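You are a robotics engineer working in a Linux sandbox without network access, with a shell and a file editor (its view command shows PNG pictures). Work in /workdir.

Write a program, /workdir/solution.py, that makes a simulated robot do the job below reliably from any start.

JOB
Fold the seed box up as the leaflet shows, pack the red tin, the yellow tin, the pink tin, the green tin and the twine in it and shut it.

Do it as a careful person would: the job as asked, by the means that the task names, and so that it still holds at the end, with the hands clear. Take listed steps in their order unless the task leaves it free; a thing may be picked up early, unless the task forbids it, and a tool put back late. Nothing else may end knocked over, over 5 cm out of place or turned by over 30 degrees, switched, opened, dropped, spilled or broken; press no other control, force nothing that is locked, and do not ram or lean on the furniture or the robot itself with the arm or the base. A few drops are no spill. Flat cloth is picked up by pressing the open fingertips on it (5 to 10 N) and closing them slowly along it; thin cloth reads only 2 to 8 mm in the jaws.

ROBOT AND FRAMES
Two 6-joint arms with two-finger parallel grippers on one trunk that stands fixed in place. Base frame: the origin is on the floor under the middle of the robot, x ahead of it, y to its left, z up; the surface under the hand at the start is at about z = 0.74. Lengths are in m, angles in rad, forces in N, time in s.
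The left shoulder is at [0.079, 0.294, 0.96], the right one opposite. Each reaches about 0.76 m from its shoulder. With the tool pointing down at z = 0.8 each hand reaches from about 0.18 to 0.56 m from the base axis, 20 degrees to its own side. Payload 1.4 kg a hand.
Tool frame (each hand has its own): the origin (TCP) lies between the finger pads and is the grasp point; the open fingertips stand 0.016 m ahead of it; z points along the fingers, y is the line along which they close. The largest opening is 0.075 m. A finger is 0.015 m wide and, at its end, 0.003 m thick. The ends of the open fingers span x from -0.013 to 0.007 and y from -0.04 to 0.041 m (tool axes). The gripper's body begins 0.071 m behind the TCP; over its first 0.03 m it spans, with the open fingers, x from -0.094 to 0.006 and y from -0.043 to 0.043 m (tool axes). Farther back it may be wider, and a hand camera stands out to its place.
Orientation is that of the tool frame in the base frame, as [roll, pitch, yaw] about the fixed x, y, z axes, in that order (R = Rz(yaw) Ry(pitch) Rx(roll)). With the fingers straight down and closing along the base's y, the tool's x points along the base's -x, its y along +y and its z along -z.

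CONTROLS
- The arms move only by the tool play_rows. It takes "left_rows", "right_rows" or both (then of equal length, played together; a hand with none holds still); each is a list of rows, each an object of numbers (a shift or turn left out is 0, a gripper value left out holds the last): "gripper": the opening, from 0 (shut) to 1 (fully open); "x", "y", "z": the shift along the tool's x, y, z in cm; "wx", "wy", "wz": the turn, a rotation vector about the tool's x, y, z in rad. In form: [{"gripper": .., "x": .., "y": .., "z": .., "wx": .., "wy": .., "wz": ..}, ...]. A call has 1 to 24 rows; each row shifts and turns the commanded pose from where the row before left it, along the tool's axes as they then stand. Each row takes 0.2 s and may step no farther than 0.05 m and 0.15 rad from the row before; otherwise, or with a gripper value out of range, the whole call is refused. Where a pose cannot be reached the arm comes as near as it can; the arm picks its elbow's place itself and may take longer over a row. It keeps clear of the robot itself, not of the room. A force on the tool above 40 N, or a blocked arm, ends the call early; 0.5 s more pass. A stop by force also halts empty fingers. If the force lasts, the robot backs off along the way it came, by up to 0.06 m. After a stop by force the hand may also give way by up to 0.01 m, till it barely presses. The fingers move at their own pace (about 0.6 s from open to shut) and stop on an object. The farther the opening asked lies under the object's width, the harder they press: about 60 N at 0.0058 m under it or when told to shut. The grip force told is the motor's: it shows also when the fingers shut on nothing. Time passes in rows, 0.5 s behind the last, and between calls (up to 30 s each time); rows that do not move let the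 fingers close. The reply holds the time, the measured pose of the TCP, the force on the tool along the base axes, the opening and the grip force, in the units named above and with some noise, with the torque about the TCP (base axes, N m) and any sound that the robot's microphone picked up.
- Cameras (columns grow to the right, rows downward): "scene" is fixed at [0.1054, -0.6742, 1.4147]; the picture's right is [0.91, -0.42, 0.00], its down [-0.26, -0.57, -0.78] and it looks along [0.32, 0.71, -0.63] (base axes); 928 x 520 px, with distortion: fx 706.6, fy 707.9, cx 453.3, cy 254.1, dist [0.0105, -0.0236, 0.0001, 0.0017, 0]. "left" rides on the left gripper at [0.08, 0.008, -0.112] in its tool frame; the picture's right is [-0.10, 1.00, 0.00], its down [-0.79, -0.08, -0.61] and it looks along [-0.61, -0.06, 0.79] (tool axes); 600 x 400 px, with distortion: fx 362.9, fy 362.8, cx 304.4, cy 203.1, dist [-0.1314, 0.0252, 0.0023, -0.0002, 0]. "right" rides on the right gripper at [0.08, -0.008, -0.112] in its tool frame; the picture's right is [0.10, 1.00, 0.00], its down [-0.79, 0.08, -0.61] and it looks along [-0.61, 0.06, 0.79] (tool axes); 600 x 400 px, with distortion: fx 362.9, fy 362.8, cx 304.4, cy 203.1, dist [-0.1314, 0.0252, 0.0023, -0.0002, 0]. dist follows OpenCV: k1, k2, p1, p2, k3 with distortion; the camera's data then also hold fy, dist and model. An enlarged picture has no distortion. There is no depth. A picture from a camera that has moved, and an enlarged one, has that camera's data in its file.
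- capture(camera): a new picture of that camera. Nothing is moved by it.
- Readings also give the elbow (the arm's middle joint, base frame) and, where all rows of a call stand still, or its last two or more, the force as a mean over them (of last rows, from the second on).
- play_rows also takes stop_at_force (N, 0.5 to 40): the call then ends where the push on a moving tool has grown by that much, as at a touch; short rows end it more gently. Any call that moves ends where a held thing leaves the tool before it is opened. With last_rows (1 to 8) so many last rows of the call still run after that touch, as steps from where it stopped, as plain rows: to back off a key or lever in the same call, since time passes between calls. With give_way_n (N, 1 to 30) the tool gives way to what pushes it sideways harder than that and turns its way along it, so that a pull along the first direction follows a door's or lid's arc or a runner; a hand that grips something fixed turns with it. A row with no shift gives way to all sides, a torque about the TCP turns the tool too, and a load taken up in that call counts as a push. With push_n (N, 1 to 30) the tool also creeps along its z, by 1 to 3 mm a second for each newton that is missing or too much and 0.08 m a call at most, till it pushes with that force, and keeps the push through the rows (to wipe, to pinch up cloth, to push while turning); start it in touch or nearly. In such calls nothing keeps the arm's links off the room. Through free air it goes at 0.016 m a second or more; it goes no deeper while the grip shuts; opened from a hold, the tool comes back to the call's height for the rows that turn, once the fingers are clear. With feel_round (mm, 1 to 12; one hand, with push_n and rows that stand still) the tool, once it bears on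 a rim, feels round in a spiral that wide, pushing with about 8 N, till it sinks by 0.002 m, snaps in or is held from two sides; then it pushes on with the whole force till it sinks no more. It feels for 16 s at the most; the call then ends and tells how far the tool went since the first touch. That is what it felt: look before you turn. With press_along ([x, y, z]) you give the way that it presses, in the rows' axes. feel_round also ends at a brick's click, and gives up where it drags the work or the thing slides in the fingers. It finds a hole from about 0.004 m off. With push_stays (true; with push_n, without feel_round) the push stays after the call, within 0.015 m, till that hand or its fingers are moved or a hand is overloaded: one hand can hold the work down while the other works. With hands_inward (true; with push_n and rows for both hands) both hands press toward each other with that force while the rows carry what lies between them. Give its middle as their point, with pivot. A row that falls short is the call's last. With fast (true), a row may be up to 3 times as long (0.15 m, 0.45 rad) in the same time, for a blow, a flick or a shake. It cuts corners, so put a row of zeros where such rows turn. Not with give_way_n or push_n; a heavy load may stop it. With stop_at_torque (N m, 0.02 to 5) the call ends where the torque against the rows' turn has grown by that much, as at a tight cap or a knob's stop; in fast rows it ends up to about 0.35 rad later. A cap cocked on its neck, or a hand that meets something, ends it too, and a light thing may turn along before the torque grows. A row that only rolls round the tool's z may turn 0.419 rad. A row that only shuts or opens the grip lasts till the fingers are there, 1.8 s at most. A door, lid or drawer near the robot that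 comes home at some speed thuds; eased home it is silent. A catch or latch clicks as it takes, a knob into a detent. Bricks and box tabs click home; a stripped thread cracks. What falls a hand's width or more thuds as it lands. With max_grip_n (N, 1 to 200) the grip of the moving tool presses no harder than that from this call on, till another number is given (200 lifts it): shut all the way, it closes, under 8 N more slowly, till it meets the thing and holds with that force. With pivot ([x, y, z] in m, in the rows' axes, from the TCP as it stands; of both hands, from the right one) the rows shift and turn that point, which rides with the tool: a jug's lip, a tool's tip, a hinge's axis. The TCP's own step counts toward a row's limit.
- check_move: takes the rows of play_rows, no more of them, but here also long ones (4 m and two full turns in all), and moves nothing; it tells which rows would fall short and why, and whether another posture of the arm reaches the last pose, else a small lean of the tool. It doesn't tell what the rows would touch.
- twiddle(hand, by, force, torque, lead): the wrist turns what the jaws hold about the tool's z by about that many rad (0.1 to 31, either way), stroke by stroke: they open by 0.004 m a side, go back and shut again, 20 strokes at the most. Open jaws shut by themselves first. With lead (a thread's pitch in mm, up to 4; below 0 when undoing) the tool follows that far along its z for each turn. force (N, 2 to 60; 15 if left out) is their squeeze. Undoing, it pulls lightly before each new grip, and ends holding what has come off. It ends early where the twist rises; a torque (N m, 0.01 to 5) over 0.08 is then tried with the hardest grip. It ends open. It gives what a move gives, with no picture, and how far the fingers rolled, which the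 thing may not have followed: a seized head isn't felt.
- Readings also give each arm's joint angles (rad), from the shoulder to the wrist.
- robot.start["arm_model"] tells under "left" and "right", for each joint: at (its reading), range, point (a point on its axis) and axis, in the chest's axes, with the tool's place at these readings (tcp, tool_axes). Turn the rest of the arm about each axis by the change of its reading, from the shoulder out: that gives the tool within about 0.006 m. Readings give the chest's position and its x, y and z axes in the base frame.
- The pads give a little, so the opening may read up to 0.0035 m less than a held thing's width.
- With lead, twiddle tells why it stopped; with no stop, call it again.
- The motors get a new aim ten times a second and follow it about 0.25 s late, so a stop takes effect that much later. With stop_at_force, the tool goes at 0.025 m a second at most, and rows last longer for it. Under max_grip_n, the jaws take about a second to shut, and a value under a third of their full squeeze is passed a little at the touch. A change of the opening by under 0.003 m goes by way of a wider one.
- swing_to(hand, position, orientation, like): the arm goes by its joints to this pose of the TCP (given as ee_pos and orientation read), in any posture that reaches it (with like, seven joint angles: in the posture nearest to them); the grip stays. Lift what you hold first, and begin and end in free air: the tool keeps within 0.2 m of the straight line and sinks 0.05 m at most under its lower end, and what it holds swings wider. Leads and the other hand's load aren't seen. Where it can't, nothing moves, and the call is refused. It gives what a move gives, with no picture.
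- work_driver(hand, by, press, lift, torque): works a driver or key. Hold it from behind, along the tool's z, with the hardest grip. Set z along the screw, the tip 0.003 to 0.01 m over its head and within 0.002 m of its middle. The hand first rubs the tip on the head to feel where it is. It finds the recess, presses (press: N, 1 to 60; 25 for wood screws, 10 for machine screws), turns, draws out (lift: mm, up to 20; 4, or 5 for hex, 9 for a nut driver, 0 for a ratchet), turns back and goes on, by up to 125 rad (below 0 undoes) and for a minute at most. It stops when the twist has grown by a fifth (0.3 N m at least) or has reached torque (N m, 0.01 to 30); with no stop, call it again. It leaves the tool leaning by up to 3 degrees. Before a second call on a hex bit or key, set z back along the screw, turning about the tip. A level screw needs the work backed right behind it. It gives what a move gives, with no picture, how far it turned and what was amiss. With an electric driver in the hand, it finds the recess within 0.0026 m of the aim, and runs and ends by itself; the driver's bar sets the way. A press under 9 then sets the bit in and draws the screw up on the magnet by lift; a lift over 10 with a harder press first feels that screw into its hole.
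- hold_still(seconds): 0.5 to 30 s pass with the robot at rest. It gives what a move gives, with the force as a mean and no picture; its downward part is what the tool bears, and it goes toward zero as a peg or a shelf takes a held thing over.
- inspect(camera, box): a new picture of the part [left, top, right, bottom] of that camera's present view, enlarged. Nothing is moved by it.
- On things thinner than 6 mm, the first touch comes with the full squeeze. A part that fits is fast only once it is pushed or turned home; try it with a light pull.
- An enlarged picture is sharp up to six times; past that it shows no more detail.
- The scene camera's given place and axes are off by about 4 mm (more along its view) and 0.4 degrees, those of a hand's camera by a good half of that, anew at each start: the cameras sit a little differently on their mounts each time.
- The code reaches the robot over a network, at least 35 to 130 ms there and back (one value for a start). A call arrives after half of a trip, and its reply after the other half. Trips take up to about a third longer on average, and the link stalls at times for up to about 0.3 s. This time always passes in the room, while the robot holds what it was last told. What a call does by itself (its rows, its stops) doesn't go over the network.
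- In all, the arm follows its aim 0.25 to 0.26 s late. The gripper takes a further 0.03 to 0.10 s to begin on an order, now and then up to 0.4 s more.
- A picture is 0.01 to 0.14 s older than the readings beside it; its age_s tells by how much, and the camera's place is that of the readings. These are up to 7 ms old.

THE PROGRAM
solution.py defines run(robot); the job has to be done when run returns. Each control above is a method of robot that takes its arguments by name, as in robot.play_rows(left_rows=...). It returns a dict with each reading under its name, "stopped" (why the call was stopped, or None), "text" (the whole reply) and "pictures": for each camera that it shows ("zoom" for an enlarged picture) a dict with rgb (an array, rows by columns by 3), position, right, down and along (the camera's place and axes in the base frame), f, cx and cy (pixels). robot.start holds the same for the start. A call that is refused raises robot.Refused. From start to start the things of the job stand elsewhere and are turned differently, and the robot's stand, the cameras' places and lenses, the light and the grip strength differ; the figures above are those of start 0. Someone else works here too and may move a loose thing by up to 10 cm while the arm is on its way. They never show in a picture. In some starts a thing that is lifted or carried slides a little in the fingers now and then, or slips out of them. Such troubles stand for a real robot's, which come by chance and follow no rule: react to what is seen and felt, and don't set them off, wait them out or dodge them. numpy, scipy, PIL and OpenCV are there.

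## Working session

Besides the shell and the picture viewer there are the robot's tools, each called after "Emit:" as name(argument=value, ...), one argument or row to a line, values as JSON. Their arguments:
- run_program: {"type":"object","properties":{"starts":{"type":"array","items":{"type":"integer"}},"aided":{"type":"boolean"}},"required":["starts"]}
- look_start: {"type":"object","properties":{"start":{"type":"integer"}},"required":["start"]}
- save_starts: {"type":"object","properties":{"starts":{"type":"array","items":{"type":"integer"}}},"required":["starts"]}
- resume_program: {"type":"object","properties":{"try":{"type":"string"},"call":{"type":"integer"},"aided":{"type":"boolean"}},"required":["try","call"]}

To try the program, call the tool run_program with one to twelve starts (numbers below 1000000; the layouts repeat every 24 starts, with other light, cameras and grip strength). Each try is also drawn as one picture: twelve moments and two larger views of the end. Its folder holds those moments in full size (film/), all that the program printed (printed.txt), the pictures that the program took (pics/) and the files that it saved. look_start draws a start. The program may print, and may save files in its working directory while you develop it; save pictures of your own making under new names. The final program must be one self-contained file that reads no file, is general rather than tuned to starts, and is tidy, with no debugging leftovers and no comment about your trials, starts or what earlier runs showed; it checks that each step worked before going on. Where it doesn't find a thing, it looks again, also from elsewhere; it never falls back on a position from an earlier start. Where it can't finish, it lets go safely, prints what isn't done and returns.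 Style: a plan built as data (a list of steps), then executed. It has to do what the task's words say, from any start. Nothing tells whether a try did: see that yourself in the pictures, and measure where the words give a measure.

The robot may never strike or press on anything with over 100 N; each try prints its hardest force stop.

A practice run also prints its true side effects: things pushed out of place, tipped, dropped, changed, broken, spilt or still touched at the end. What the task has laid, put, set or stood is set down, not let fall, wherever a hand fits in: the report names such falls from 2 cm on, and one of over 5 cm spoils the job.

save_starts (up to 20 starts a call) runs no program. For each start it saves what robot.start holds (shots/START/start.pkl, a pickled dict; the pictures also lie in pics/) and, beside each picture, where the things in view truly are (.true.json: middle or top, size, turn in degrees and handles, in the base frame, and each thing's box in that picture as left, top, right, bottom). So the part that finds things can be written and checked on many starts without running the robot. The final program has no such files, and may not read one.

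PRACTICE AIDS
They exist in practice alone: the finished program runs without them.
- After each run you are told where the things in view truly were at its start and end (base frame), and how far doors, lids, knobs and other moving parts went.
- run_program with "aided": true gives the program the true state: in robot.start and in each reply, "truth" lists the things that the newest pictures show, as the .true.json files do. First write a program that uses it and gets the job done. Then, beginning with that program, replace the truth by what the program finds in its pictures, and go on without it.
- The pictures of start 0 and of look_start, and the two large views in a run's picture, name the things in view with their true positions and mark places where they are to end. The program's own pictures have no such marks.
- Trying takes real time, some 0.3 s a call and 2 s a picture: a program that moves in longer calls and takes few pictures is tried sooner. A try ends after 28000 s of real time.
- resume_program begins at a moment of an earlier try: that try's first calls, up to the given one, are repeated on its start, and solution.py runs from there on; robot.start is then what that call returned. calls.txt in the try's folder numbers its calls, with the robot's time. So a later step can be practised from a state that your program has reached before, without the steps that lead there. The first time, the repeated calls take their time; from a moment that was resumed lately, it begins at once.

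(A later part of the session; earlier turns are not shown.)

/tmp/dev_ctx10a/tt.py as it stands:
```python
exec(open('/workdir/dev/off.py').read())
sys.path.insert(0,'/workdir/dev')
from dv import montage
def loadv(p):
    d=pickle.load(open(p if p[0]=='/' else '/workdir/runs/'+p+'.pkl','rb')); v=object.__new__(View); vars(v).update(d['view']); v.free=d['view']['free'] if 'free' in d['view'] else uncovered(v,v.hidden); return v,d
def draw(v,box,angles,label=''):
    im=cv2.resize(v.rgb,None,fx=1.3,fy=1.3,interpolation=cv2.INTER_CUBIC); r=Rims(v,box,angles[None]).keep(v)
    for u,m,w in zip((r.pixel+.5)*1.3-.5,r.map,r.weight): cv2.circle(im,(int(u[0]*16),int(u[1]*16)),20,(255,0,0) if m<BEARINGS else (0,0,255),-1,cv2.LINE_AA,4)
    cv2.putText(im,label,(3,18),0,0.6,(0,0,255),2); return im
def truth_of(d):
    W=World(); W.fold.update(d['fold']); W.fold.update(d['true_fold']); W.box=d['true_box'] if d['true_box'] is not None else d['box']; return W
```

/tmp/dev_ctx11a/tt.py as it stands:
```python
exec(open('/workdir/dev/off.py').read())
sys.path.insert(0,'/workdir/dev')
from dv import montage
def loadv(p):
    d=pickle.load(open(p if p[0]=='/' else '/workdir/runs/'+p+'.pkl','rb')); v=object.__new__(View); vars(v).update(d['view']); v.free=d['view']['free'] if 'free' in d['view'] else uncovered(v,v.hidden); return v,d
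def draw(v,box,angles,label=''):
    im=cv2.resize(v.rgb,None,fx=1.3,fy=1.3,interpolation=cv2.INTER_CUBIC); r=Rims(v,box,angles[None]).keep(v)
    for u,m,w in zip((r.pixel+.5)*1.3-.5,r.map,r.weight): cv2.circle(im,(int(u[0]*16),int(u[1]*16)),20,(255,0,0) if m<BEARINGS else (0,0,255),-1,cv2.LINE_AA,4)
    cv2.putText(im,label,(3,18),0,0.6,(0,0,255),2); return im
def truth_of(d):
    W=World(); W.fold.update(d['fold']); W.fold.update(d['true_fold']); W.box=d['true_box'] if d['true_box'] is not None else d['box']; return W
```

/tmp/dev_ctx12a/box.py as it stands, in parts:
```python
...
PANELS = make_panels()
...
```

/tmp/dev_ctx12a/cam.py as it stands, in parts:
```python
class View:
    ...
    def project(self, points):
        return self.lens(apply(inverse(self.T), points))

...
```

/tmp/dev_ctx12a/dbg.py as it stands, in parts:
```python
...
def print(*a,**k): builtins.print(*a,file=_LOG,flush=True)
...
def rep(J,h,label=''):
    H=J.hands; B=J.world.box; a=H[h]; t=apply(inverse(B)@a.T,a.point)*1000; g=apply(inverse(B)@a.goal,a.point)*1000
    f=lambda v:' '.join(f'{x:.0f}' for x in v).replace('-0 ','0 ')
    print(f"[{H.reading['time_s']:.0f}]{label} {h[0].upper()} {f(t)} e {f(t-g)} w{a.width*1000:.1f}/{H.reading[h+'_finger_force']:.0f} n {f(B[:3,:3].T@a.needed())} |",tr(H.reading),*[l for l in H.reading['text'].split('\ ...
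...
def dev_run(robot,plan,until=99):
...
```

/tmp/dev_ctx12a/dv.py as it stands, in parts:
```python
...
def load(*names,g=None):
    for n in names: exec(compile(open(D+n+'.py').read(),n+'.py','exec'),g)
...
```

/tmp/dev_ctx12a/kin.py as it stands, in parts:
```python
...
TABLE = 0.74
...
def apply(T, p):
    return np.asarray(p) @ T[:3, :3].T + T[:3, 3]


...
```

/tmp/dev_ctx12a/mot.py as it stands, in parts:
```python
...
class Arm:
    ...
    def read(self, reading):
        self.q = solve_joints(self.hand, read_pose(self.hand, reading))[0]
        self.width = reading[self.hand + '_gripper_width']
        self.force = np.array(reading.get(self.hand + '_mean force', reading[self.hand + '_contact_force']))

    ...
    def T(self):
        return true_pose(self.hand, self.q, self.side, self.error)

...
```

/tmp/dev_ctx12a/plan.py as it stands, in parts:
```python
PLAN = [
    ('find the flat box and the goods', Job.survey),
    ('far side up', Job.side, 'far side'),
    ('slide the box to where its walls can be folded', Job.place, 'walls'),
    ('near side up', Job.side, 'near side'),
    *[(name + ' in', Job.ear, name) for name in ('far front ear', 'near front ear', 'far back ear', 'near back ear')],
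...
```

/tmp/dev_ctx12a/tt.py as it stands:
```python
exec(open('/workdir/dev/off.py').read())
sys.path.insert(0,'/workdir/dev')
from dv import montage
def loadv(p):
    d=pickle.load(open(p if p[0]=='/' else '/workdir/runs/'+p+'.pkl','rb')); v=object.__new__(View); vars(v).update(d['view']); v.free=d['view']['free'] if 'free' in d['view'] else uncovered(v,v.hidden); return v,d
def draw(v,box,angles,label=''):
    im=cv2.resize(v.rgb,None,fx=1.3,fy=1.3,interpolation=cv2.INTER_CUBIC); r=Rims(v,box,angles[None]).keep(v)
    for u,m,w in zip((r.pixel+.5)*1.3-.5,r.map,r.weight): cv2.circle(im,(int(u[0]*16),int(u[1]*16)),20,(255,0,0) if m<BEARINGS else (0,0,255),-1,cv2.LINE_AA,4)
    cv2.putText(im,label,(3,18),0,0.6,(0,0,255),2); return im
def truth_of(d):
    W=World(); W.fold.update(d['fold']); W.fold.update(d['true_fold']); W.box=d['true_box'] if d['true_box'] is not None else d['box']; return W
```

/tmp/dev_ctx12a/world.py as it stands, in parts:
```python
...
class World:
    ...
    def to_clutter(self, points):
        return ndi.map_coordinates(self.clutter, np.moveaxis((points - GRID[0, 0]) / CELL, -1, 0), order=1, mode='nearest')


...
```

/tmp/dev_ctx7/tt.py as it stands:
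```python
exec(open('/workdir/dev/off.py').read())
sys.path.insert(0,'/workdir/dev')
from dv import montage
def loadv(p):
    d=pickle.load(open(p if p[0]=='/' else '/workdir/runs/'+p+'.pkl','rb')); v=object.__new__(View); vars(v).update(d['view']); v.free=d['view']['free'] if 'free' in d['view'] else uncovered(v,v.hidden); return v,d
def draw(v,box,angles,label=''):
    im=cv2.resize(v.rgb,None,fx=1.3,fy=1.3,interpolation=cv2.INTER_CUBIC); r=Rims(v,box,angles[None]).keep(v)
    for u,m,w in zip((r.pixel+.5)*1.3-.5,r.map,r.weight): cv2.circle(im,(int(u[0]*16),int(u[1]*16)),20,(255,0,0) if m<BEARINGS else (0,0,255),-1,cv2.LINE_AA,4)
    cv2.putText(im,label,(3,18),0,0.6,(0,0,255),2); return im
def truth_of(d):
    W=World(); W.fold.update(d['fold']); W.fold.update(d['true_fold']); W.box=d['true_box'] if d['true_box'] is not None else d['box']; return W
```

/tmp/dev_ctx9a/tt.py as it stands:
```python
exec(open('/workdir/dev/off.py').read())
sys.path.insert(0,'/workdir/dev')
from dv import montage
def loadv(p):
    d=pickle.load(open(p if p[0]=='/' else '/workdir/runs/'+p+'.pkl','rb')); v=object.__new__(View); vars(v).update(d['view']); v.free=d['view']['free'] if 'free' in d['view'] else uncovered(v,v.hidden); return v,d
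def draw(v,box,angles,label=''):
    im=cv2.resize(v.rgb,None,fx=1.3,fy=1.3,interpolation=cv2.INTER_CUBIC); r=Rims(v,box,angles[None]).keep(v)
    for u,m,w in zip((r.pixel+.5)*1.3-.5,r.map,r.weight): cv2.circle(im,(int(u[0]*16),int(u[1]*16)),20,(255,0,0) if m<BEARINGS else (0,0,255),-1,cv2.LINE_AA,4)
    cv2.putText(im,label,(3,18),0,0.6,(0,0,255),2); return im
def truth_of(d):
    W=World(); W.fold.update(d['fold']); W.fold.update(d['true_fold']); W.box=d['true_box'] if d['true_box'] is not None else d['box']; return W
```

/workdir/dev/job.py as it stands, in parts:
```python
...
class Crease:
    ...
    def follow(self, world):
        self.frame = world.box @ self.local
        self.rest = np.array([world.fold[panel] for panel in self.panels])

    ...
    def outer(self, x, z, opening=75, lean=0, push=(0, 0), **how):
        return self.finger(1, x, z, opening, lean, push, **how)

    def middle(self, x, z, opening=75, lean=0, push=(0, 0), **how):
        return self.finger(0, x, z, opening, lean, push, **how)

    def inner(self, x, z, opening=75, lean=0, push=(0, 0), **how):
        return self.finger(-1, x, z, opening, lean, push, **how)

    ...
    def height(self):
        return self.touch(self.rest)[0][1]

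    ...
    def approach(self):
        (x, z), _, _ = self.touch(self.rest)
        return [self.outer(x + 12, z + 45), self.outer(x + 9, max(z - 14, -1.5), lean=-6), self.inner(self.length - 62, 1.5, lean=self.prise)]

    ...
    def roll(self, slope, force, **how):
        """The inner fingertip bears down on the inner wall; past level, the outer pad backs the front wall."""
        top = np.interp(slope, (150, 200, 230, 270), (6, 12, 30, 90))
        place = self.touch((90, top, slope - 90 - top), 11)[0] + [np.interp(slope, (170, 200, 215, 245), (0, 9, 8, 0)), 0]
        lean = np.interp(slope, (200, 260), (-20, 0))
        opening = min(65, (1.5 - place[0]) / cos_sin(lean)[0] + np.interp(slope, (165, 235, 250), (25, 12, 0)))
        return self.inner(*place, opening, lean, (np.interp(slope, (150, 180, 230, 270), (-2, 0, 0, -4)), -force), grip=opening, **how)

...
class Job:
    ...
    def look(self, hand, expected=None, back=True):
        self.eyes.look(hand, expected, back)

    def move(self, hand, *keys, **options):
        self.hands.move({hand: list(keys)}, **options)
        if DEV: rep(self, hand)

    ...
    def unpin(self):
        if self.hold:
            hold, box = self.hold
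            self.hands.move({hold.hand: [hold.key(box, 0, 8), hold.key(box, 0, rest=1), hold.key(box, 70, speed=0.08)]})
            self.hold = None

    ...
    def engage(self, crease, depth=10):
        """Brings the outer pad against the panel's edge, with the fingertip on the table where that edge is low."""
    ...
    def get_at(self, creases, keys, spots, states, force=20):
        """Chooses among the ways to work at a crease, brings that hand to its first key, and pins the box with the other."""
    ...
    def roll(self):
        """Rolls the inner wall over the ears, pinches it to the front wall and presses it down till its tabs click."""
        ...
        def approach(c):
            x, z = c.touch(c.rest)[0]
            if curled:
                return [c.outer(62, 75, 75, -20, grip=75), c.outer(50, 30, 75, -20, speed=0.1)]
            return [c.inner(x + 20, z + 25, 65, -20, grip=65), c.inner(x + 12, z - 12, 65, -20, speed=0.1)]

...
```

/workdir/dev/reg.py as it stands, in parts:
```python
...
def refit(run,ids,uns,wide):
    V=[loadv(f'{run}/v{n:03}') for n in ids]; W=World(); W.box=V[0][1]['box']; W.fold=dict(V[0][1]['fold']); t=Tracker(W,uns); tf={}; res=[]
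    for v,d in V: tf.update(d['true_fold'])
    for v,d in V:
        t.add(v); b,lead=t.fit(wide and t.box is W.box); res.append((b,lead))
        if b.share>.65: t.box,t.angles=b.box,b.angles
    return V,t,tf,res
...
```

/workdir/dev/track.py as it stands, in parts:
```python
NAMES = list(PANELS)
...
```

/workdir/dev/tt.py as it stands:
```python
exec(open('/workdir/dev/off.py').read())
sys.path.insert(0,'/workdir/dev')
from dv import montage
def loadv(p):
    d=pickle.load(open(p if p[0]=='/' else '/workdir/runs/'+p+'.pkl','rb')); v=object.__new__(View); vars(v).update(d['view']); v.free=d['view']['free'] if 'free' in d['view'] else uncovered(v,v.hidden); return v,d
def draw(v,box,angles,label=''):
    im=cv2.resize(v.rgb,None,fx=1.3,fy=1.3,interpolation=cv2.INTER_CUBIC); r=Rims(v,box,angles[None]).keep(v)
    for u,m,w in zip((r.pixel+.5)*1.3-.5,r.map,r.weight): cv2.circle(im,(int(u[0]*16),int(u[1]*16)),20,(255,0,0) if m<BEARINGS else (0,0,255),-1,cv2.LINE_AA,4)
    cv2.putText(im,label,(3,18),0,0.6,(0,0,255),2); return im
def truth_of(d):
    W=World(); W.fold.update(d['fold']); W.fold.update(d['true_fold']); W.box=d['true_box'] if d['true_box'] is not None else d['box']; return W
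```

```bash
cd /workdir && cat > /tmp/t2.py <<'E'
exec(open('/workdir/dev/tt.py').read())
ims=[]
for n in (97,98,101,102):
    v,d=loadv(f'064_start27/v{n:03}')
    a=np.array([{**d['fold'],'back':0,'lid':0,'flap':0}[k] for k in NAMES])
    ims.append(draw(v,d['box'],a,str(n)))
im=np.vstack([np.hstack(ims[:2]),np.hstack(ims[2:])]); cv2.imwrite('/tmp/m.png',im[...,::-1])
E
python3 /tmp/t2.py
```

```text
(no output)
```

View /tmp/m.png

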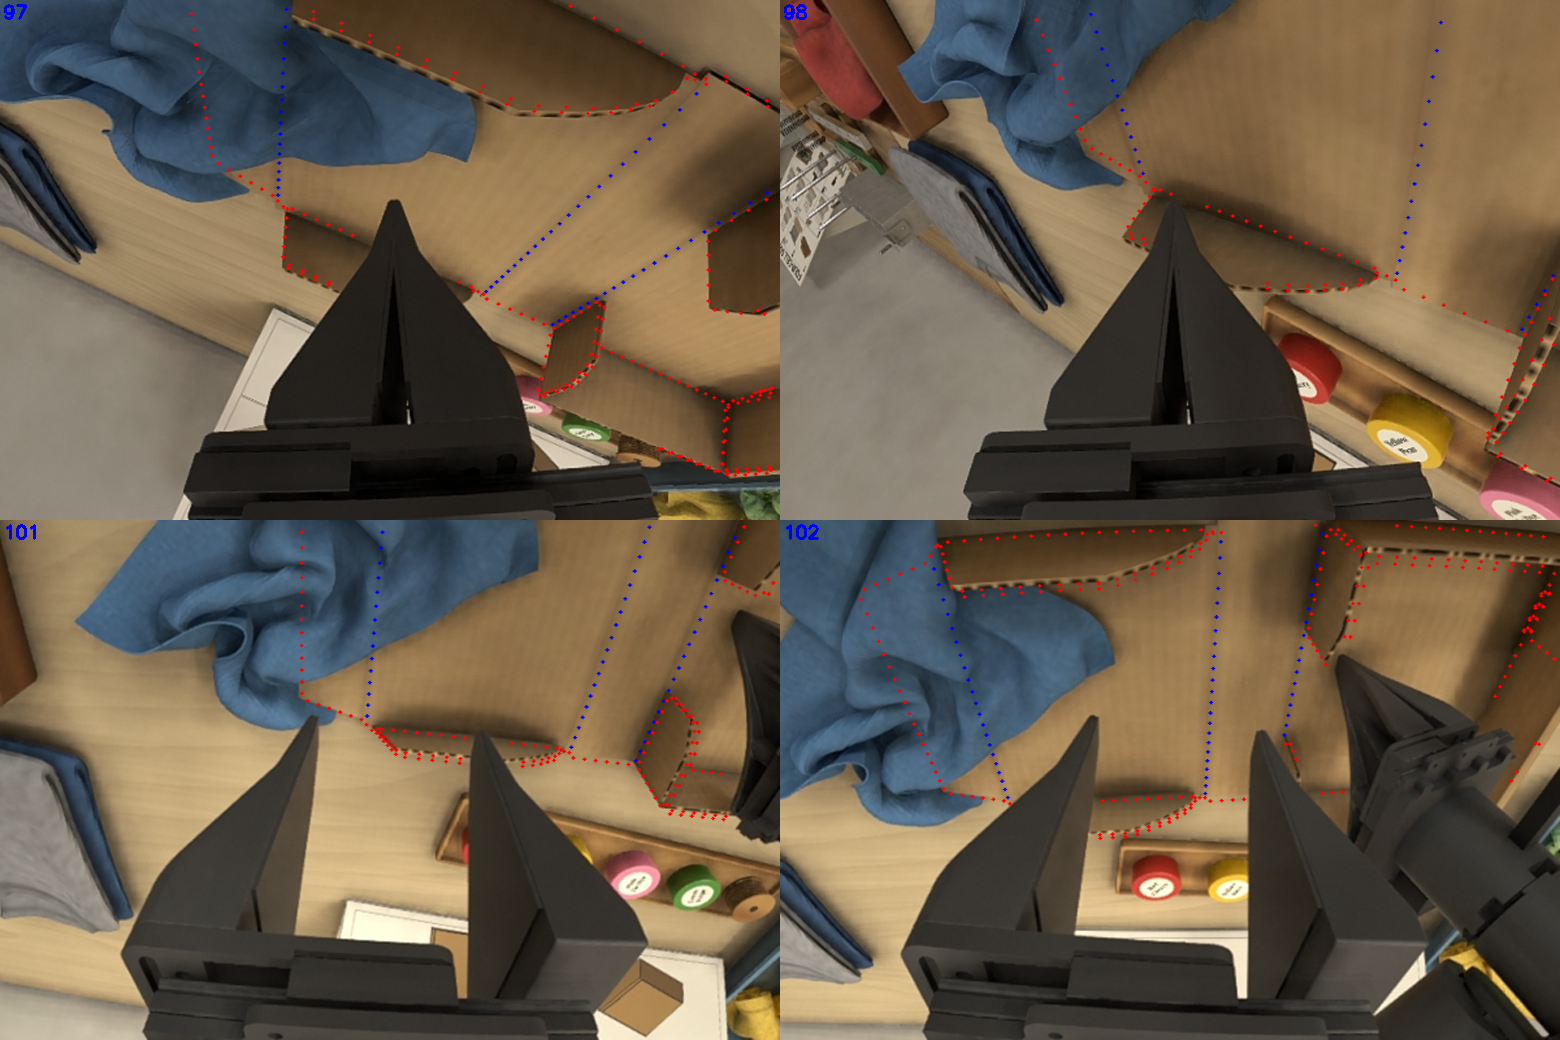

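```bash
cd /workdir && cat dev/world.py | head -90; cat > /tmp/t2.py <<'E'
exec(open('/workdir/dev/tt.py').read())
ims=[]
for n in eval(sys.argv[2]):
    v,d=loadv(f'{sys.argv[1]}/v{n:03}')
    a=np.array([{**d['fold'],**d['true_fold']}[k] for k in NAMES])
    ims.append(cv2.resize(draw(v,d['box'],a,str(n)),(600,400),interpolation=cv2.INTER_AREA))
im=np.vstack([np.hstack(ims[:3]),np.hstack(ims[3:])]); cv2.imwrite('/tmp/m.png',im[...,::-1])
E
python3 /tmp/t2.py 064_start27 "(11,23,66,79,80,82)"
```

```text
def gap_between(first, second):
    return np.min(cdist(first[0], second[0]) - first[1][:, None] - second[1])


def gap_between_arms(first, second):
    """The room between two arms, less the distance that the robot itself keeps round its links."""
    links = first[1][:, None] > 0.035, second[1] > 0.035
    return np.min(cdist(first[0], second[0]) - first[1][:, None] - second[1] - np.where(links[0] | links[1], 0.05, 0.005))


def make_edges(outline):
    along = np.roll(outline, -1, 0) - outline
    normals = np.c_[along[:, 1], -along[:, 0]] / np.linalg.norm(along, axis=1)[:, None]
    return normals, np.sum(normals * outline, 1)


EDGES = {name: make_edges(panel[3]) for name, panel in PANELS.items()}


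def beyond_outline(name, points):
    normals, offsets = EDGES[name]
    return np.max(points[..., :2] @ normals.T - offsets, -1)


CELL = 0.005
GRID = np.stack(np.meshgrid(np.arange(0.1, 0.9, CELL), np.arange(-0.6, 0.7, CELL), [TABLE], indexing='ij'), -1)[:, :, 0]


class World:
    """What is known of the box and of what else stands on the table."""

    def __init__(self):
        self.box = box_frame(0.33, 0.1, 0)
        self.fold = dict.fromkeys(PANELS, 0.0)
        self.goods, self.packed = {}, {}
        self.clutter = np.ones((2, 2, 2))

    def frames(self, **changes):
        return panel_frames(self.box, {k: np.radians(changes.get(k, a)) for k, a in self.fold.items()})

    def shut(self):
        return self.fold['back'] + self.fold['lid'] > 175

    def feet(self):
        return {**self.goods, **{name: apply(self.box, place) for name, place in self.packed.items()}}

    def gap_to_box(self, shape, frames):
        centres, radii = shape
        gap = 1.0
        for name, F in frames.items():
            local = apply(inverse(F), centres)
            gap = min(gap, np.min(np.hypot(np.maximum(beyond_outline(name, local), 0), local[:, 2]) - radii))
        return gap - CARD / 2

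    def gap_to_room(self, shape, picking=False):
        centres, radii = shape
        table = (centres[:, 2] - radii)[FINGER_BALLS:] - TABLE
        return min(gap_to_robot(shape), table.min(), np.min((self.to_clutter(centres) - radii)[FINGER_BALLS * picking:]))

    def furnish(self, heights):
        solid = heights[..., None] > CELL * np.arange(80)
        self.clutter = (ndi.distance_transform_edt(~solid) * CELL).astype(np.float32)

    def to_clutter(self, points):
        return ndi.map_coordinates(self.clutter, np.moveaxis((points - GRID[0, 0]) / CELL, -1, 0), order=1, mode='nearest')


def resting_joints(hand):
    return np.array([0.7 if hand == 'left' else -0.5, 0.05, 0.05, 1.3, 0.0, 0.0])


class Router:
    """Finds ways through free air for the arms."""

    def __init__(self, hands, world):
        self.hands, self.world = hands, world

    def gap(self, arm, q, frames, other):
        shape = balls(arm, q, arm.width)
        return min(self.world.gap_to_box(shape, frames), self.world.gap_to_room(shape), gap_between_arms(shape, other),
                   np.min(shape[0][:, 2] - shape[1]) - TABLE)

    def way(self, hand, start, end, other_joints):
        """Joint places that lead an arm from start to end, clear of everything; None if none is found."""
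        arm, partner = self.hands[hand], self.hands[other_hand(hand)]
        frames, other = self.world.frames(), balls(partner, other_joints, partner.width)
        ends = [(forward(hand, q), self.gap(arm, q, frames, other)) for q in (start, end)]
        if gap_between_arms(balls(arm, end, arm.width), other) < 0:
            return None
```

View /tmp/m.png

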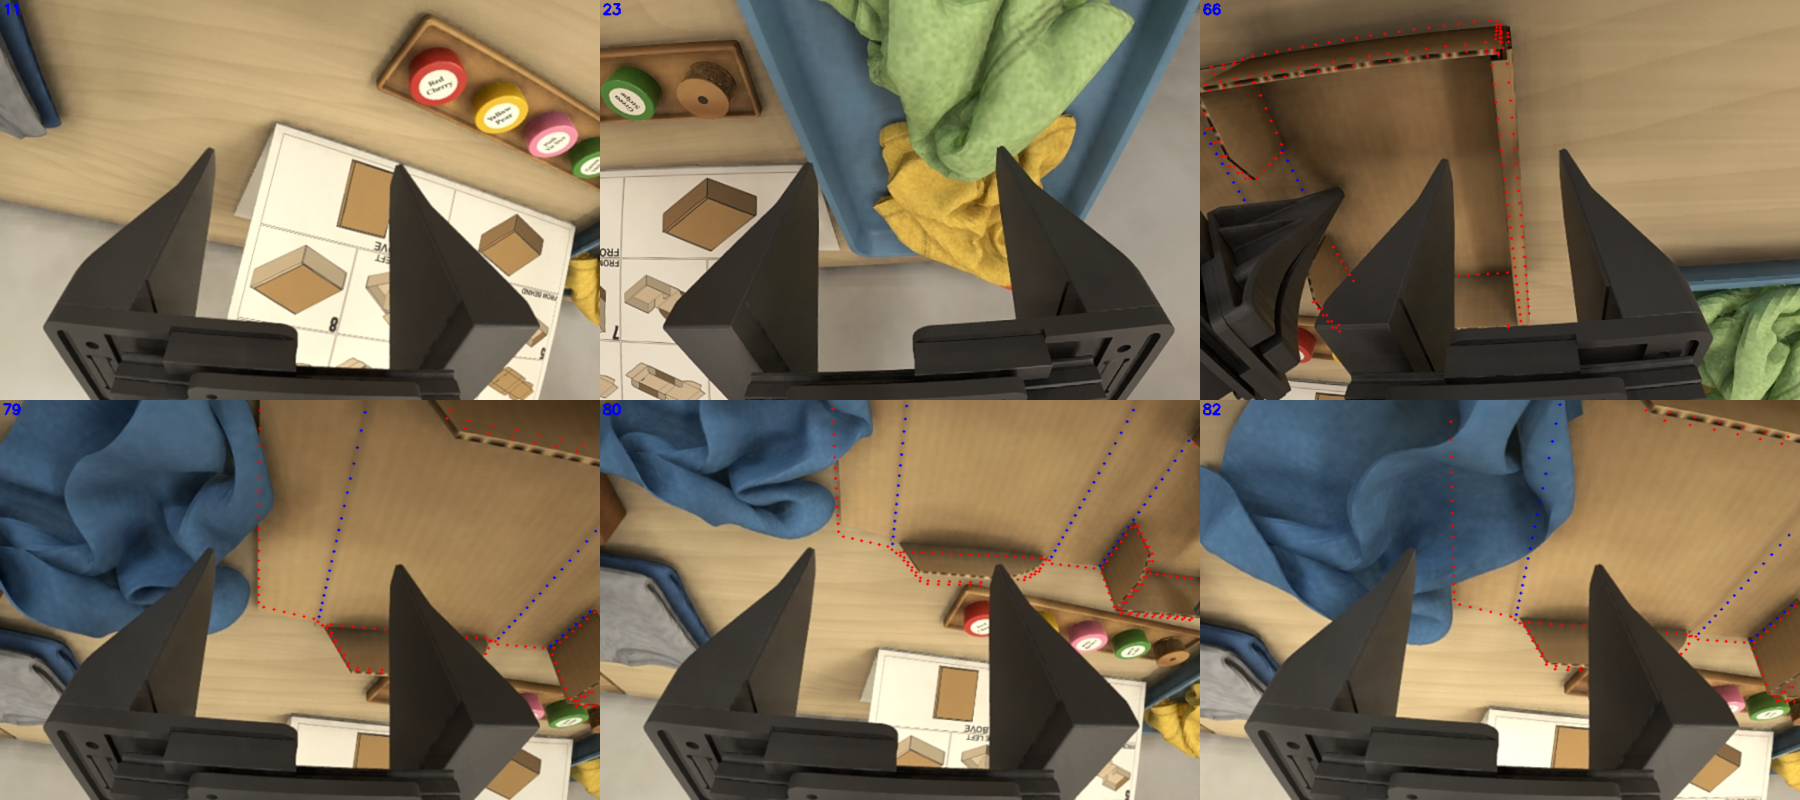

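```bash
cd /workdir && cat dev/goods.py | sed -n '/def bare_table/,$p'; cat > /tmp/t3.py <<'E'
exec(open('/workdir/dev/tt.py').read())
run=sys.argv[1]; J=load(run+'/ck_1_*'); W=J.world
def top(n):
    v,d=loadv(f'{run}/v{n:03}')
    g=np.stack(np.meshgrid(np.arange(0.1,0.75,0.0015),np.arange(-0.6,0.2,0.0015),[TABLE],indexing='ij'),-1)[:,:,0]
    u=v.project(g).astype(np.float32); im=cv2.remap(v.rgb,u[...,0],u[...,1],cv2.INTER_LINEAR)
    loc=(g-v.T[:3,3])@v.T[:3,:3]; im[np.hypot(loc[...,0],loc[...,1])>1.2*loc[...,2]]=0
    c=W.to_clutter(g+[0,0,0.002]); im[(c>0.0005)&(c<0.003)]=(255,0,0); cv2.putText(im,str(n),(3,18),0,0.6,(0,255,0),2); return im
ims=[top(n) for n in eval(sys.argv[2])]
im=np.vstack([np.hstack(ims[:3]),np.hstack(ims[3:])]); cv2.imwrite('/tmp/m.png',im[...,::-1])
E
python3 /tmp/t3.py 064_start27 "(12,5,36,70,75,79)"
```

```text
def bare_table(views, box):
    """The cells of the table that some picture shows in the colour of wood or card."""
    floor = apply(box, np.stack(np.meshgrid(np.linspace(-0.08, 0.08, 9), np.linspace(-0.26, 0.1, 19), [0.0]), -1)[:, :, 0])
    bare = GRID[..., 0] < 0.2
    for hand in HANDS:
        own = [view for view in views if view.posture[0] == hand]
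        logs = [np.log(cv2.blur(view.rgb.astype(np.float32), (3, 3)) + 4) for view in own]
        card = np.median(np.concatenate([sample(view, log[..., ::2] - log[..., 1:2], floor)[in_sight(view, floor)] for view, log in zip(own, logs)]), 0)
        for view, log in zip(own, logs):
            like = np.all(np.abs(log[..., ::2] - log[..., 1:2] - card - [-0.03, 0.04]) < [0.08, 0.13], 2)
            if like.mean() > 0.02:
                like &= log.mean(2) > np.percentile(log.mean(2)[like], 75) - 0.7
                bare |= (sample(view, cv2.erode(like.astype(np.float32), np.ones((3, 3))), GRID) > 0.9) & in_sight(view, GRID)
    parts = ndi.label(ndi.binary_opening(ndi.binary_closing(np.pad(bare, 4, 'edge'), np.ones((3, 3))), np.ones((4, 4))))[0][4:-4, 4:-4]
    return parts == parts[0, 0]


def clutter_heights(bare, feet):
    """How high things may stand where the table is not bare: low round the goods, tall behind them, where the leaflet is."""
    depth = ndi.distance_transform_edt(~bare) * CELL
    distance = cdist(GRID.reshape(-1, 3)[:, :2], feet[:, :2])
    nearest, away = feet[distance.argmin(1)].reshape(GRID.shape), distance.min(1).reshape(bare.shape)
    behind = (GRID[..., 0] > nearest[..., 0] + 0.05) & (np.abs(GRID[..., 1] - np.median(feet[:, 1])) < 0.3)
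    heights = np.where(behind, np.minimum(0.01 + 2.7 * depth, 0.28), np.minimum(0.03 + depth, 0.1)) * ~bare
    return np.where(away < 0.025, 0.027, np.where(away < 0.062, 0.012 * ~bare, heights))
```

View /tmp/m.png

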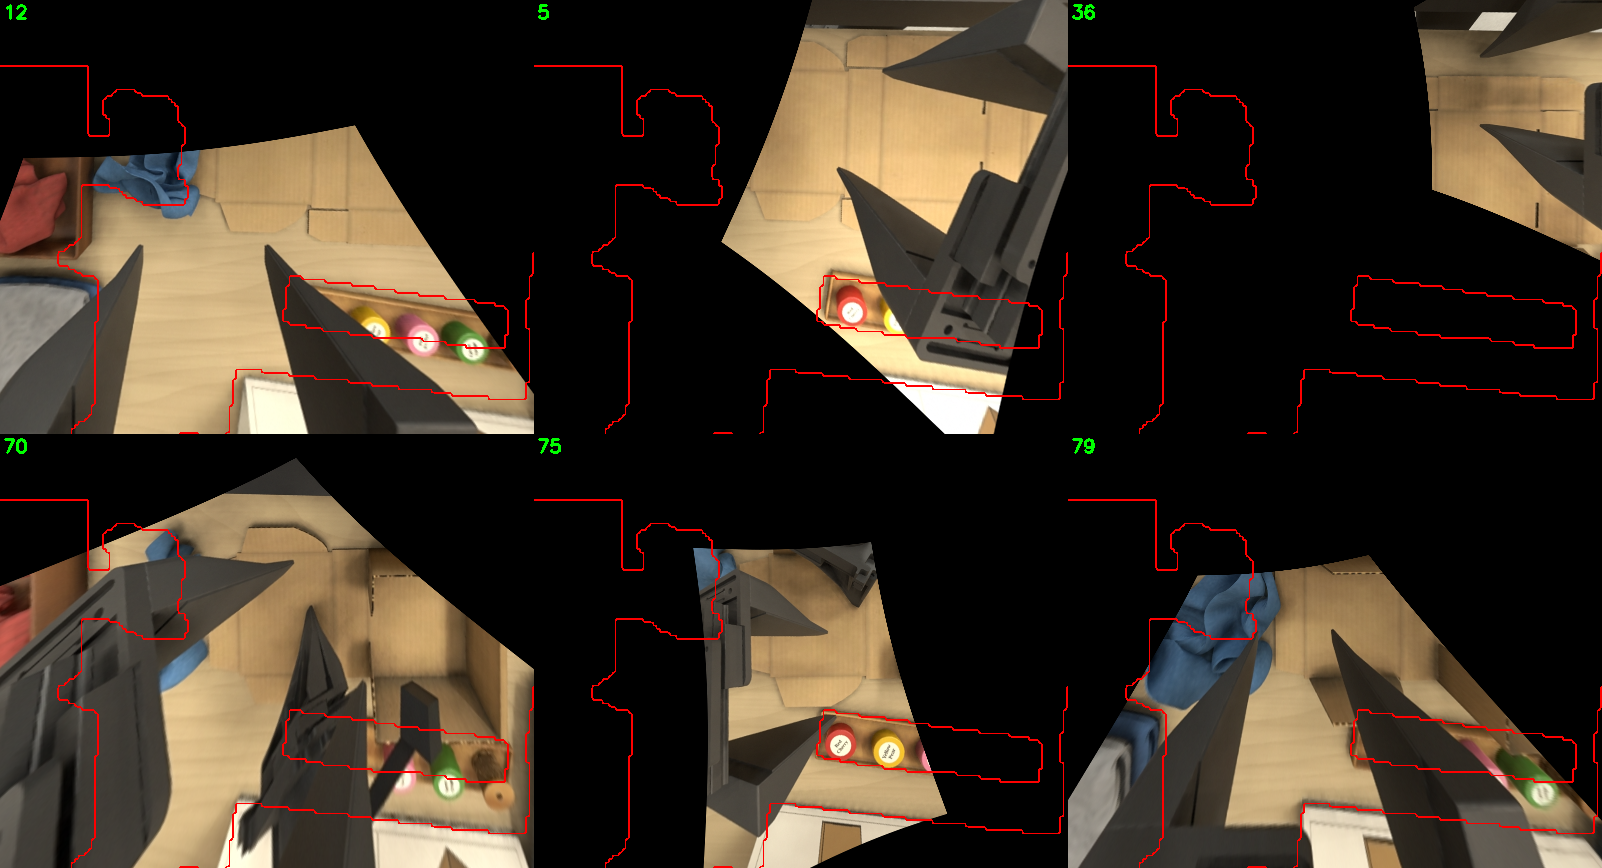

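```bash
cd /workdir && ls runs/064_start27 | grep -v "^v[0-9]" | head -40 | tr '\n' ' '; ls runs/064_start27/film; python3 - <<'E'
import cv2,glob,numpy as np
fs=sorted(glob.glob('/workdir/runs/064_start27/film/*'))
ims=[cv2.imread(f) for f in fs[:6]]; print(ims[0].shape)
im=np.vstack([np.hstack(ims[:3]),np.hstack(ims[3:])]); s=1800/im.shape[1]; cv2.imwrite('/tmp/m.png',cv2.resize(im,None,fx=s,fy=s,interpolation=cv2.INTER_AREA))
E
```

```text
calls.txt ck_10_744.8.pkl ck_11_829.3.pkl ck_12_830.7.pkl ck_13_923.7.pkl ck_14_1307.9.pkl ck_15_1341.4.pkl ck_16_1370.2.pkl ck_17_1399.2.pkl ck_18_1435.6.pkl ck_19_1462.0.pkl ck_1_105.2.pkl ck_2_223.4.pkl ck_3_247.6.pkl ck_4_342.5.pkl ck_5_392.0.pkl ck_6_437.1.pkl ck_7_484.7.pkl ck_8_530.5.pkl ck_9_689.7.pkl film film.png log.txt pics printed.txt solution.py 00_0s.png
01_49s.png
02_125s.png
03_210s.png
04_328s.png
05_507s.png
06_784s.png
07_966s.png
08_1203s.png
09_1493s.png
10_1851s.png
11_2263s.png
(400, 640, 3)
```

View /tmp/m.png

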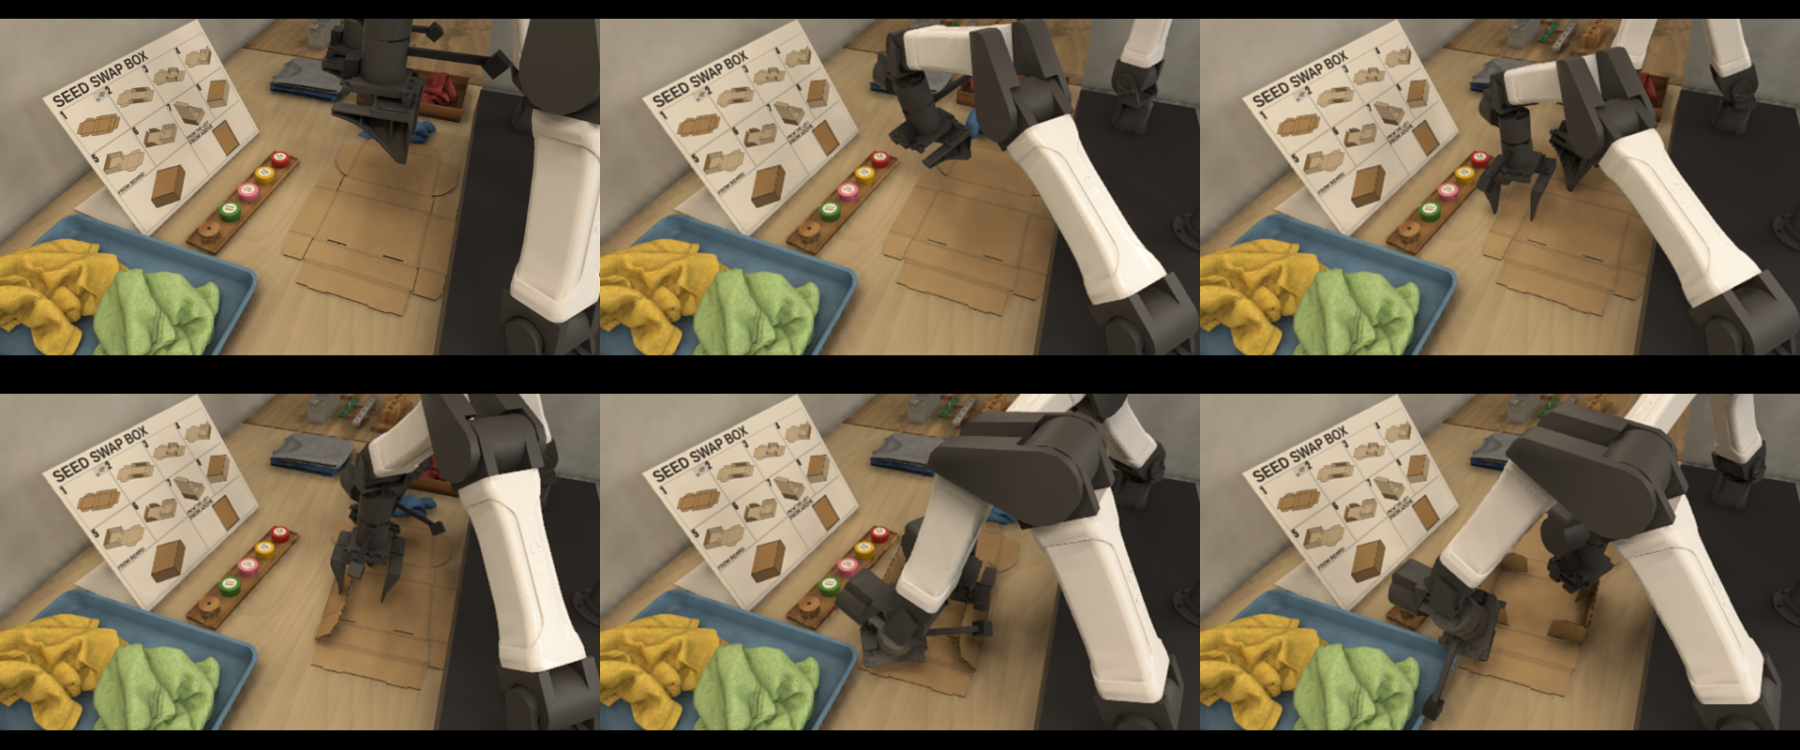

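```bash
cd /workdir && cat > /tmp/t4.py <<'E'
exec(open('/workdir/dev/tt.py').read())
for run in sys.argv[1:]:
    last=None; print('##',run)
    for p in sorted(glob.glob(f'/workdir/runs/{run}/v*.pkl')):
        d=pickle.load(open(p,'rb'))
        for t in d['truth'] or []:
            if 'towel' in t['name']:
                s=(t['name'],np.round(np.array(t.get('centre',t.get('top')))*1000).tolist(),t.get('size'))
                if s!=last: print(p[-8:-4],round(d['time']),s); last=s
E
python3 /tmp/t4.py 064_start27 062_start3 | head -20; cat > /tmp/t3.py <<'E'
exec(open('/workdir/dev/tt.py').read())
run=sys.argv[1]; J=load(run+'/ck_1_*'); W=J.world; ims=[]
g=np.stack(np.meshgrid(np.arange(0.2,0.5,0.001),np.arange(-0.45,-0.2,0.001),[TABLE],indexing='ij'),-1)[:,:,0]
for n in range(81):
    v,d=loadv(f'{run}/v{n:03}')
    u=v.project(g).astype(np.float32); im=cv2.remap(v.rgb,u[...,0],u[...,1],cv2.INTER_LINEAR)
    loc=(g-v.T[:3,3])@v.T[:3,:3]; im[np.hypot(loc[...,0],loc[...,1])>1.2*loc[...,2]]=0
    if ((im[...,2].astype(int)-im[...,0])>25).mean()<0.04: continue
    c=W.to_clutter(g+[0,0,0.002]); im[(c>0.0005)&(c<0.002)]=(255,0,0); cv2.putText(im,f"{n} t{d['time']:.0f} {np.round(v.T[:2,3],2)*100}",(3,18),0,0.5,(0,255,0),2); ims.append(im)
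ims=ims[:14]; ims+=[ims[0]*0]*(14-len(ims))
im=np.vstack([np.hstack(ims[:7]),np.hstack(ims[7:])]); cv2.imwrite('/tmp/m.png',im[...,::-1])
E
python3 /tmp/t3.py 064_start27
```

```text
## 064_start27
v000 3 ('hand towel', [340.0, -367.0, 760.0], None)
v042 354 ('hand towel', [366.0, -345.0, 758.0], None)
v069 784 ('hand towel', [365.0, -345.0, 758.0], None)
v082 993 ('hand towel', [367.0, -307.0, 757.0], None)
v087 1056 ('hand towel', [369.0, -292.0, 754.0], None)
v097 1221 ('hand towel', [371.0, -286.0, 753.0], None)
v103 1315 ('hand towel', [372.0, -282.0, 753.0], None)
v125 1562 ('hand towel', [369.0, -276.0, 753.0], None)
v131 1625 ('hand towel', [375.0, -277.0, 751.0], None)
v139 1765 ('hand towel', [377.0, -271.0, 752.0], None)
v145 1833 ('hand towel', [374.0, -276.0, 753.0], None)
v151 1894 ('hand towel', [377.0, -279.0, 751.0], None)
v170 2208 ('hand towel', [368.0, -278.0, 751.0], None)
## 062_start3
v000 4 ('hand towel', [340.0, -367.0, 760.0], None)
v055 470 ('hand towel', [353.0, -356.0, 760.0], None)
v088 942 ('hand towel', [353.0, -356.0, 759.0], None)
```

View /tmp/m.png

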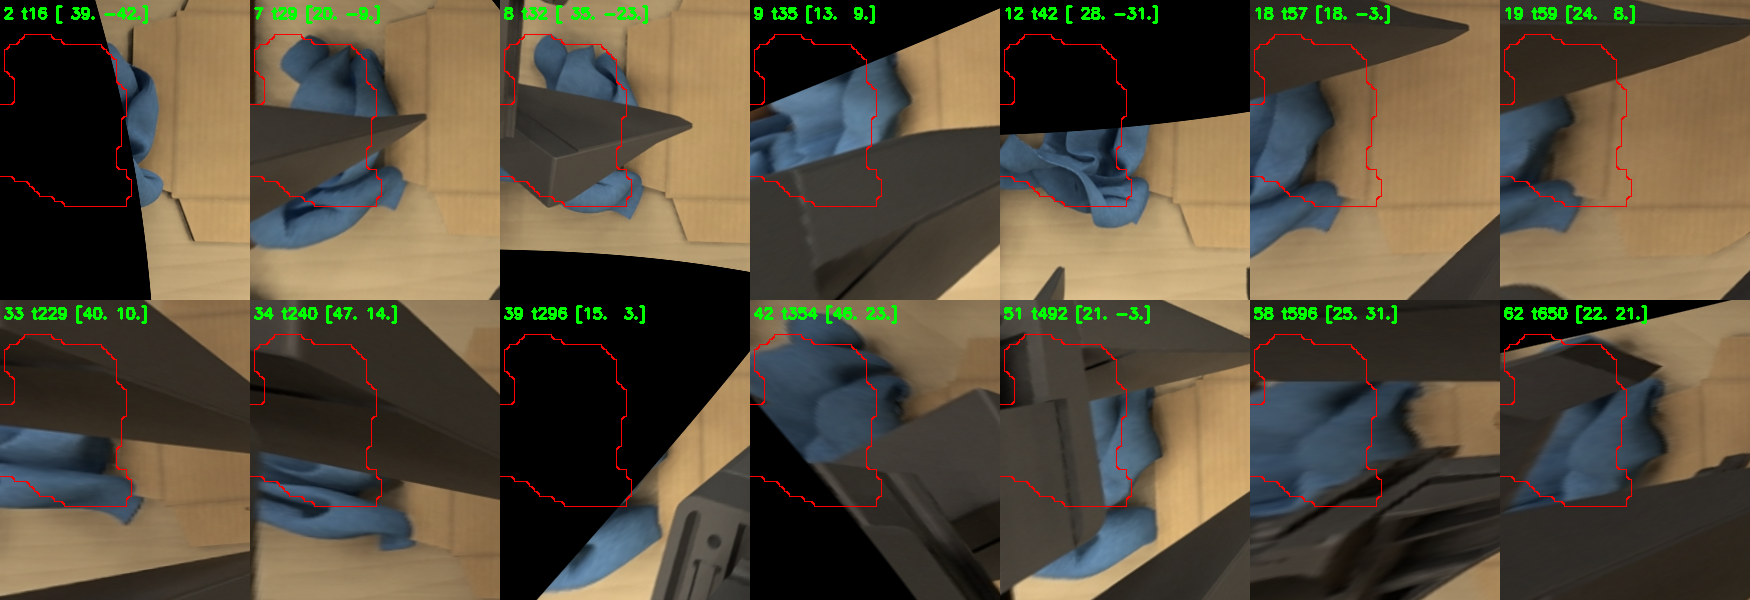

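```bash
cd /workdir && cat > /tmp/t4.py <<'E'
exec(open('/workdir/dev/tt.py').read())
edge=np.array([(u,-0.3145,0.002) for u in np.linspace(-0.074,0.074,9)])
for run in sorted(glob.glob('/workdir/runs/063_start*'))+['/workdir/runs/064_start27']:
    pos=[]
    for p in sorted(glob.glob(f'{run}/v*.pkl')):
        d=pickle.load(open(p,'rb'))
        pos+=[np.array(t['centre'])*1000 for t in d['truth'] or [] if 'towel' in t['name'] and 'hand' in t['name']]
    run=run.split('/')[-1]; W=load(run+'/ck_1_*').world
    allp=np.array([(u,v,0.002) for name,(*_,o) in PANELS.items() for a,b in zip(o,np.roll(o,-1,0)) for u,v in np.linspace(a,b,6)])
    c=W.to_clutter(apply(W.box,allp))
    s=f"{run} box {(W.box[:2,3]*1000).round()} flap gap {1000*W.to_clutter(apply(W.box,edge)).min():.0f} any {1000*c.min():.0f} at {(1000*allp[c.argmin(),:2]).round()}"
    if pos: s+=f" towel {pos[0][:2]} moved {np.linalg.norm(pos[-1]-pos[0]):.0f}"
    if glob.glob(f'/workdir/runs/{run}/ck_13_*'):
        W=load(run+'/ck_13_*').world; s+=f" | at flap {(W.box[:2,3]*1000).round()} gap {1000*W.to_clutter(apply(W.box,edge)).min():.0f}"
    print(s)
E
python3 /tmp/t4.py
```

```text
063_start24 box [289.  99.] flap gap 0 any 0 at [  74. -314.] towel [ 340. -266.] moved 17 | at flap [374. 149.] gap 39
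063_start25 box [337. 242.] flap gap 56 any 32 at [ 55. 184.] towel [ 340. -166.] moved 0 | at flap [375. 250.] gap 36
063_start26 box [318.  -1.] flap gap 47 any 31 at [ 134. -249.] towel [ 340. -367.] moved 0 | at flap [377.  79.] gap 74
063_start27 box [302. -16.] flap gap 0 any 0 at [  74. -314.] towel [ 340. -367.] moved 8
063_start28 box [370. 248.] flap gap 53 any 15 at [ 92. 164.] towel [ 340. -167.] moved 0 | at flap [385. 230.] gap 35
063_start29 box [358.  67.] flap gap 8 any 9 at [  44. -314.] towel [ 390. -316.] moved 0 | at flap [380.  89.] gap 29
063_start30 box [339. 144.] flap gap 34 any 19 at [146. 114.] towel [ 340. -266.] moved 0 | at flap [386. 169.] gap 46
063_start31 box [289.  12.] flap gap 44 any 44 at [  74. -314.] towel [ 340. -367.] moved 0
063_start32 box [326. 118.] flap gap 61 any 61 at [ -74. -314.] towel [ 390. -317.] moved 0 | at flap [377.  91.] gap 36
063_start33 box [278. 281.] flap gap 52 any 47 at [137. 132.] towel [ 340. -167.] moved 0 | at flap [384. 261.] gap 25
063_start34 box [381. 128.] flap gap 17 any 0 at [-130.  132.] towel [ 390. -267.] moved 1 | at flap [381. 141.] gap 29
063_start35 box [333.  52.] flap gap 62 any 23 at [ 18. 184.] towel [ 340. -367.] moved 0 | at flap [379.  81.] gap 75
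064_start27 box [302. -16.] flap gap 0 any 0 at [  15. -314.] towel [ 340. -367.] moved 94 | at flap [368.  25.] gap 31
```

```bash
cd /workdir && cp -r dev /tmp/dev_ctx13a && cat > dev/d5.py <<'E'
def prise(self, crease, stages, wait):
    hand, arm, length, press = crease.hand, self.hands[crease.hand], crease.length, np.array([-6, -16])
    self.engage(crease)
    for _ in range(3):
        self.move(hand, crease.middle(length - 37.5, 0, 75, -2, press, rest=2))
        miss = np.degrees(np.arcsin(crease.flip * arm.T[2, 1])) + 2 - crease.skew
        crease.skew = np.clip(crease.skew + miss, -6, 6)
        if abs(miss) < 1:
            break
    self.move(hand, crease.middle(length - 36, 0, 72, -2, press, grip=0, rest=2), max_grip_n=7)
    for leans, squeeze, push in stages:
        opening = arm.width * 1000 + 1
        self.move(hand, *[crease.inner(length - opening, 1.5, opening, lean, push, speed=0.1) for lean in leans], max_grip_n=squeeze, loose=True)
        print('   lean', np.degrees(np.arcsin(crease.flip * arm.T[2, 1])).round())
    self.wait(wait); rep(self, hand)
    x, opening = length - opening, arm.width * 1000
    self.move(hand, crease.inner(x, 1.5, opening, 8, press * [0, 0.4], grip=opening, speed=0.1), loose=True)
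    self.move(hand, crease.inner(x, 1.5, 75, 4, (0, -2), grip=75, rest=2), crease.outer(length + 12, 45, speed=0.1), max_grip_n=200)
    self.look(hand, {'inner': 5})
    crease.follow(self.world)

def probe(self):
    spots = [(u, v, abs(u) * 2e-5 + abs(v + 180) * 4e-5) for u in (-30, 0, 30) for v in (-220, -180, -150, -100)]
    creases = [c for flip in (1, -1) for c in self.creases('front', (-40 * flip, -25 * flip), (0, 8, -8), (flip,))]
    crease = self.get_at(creases, lambda c: c.approach() + [c.inner(c.length - 51, 1.5, 51, 46)], spots, [{}])
    P = (-6, -16); first = [((-2, 0), 10, P), ((2, 4), 13, P), ((12, 22), 13, P)]
    for name, stages, wait in (('A34', first + [((28, 34), 14, P)], 5), ('B46', first + [((28, 34), 14, P), ((40, 46), 16, P)], 3), ('C46', first + [((28, 34), 17, P), ((40, 46), 20, P)], 3)):
        print('TRIAL', name); crease.follow(self.world)
        if crease.height() > 6: break
        prise(self, crease, stages, wait)
    self.unpin()
def run(robot): dev_run(robot,PLAN[:3]+[('probe',probe)],until=4)
E
dev/mk d5
```

```text
(no output)
```

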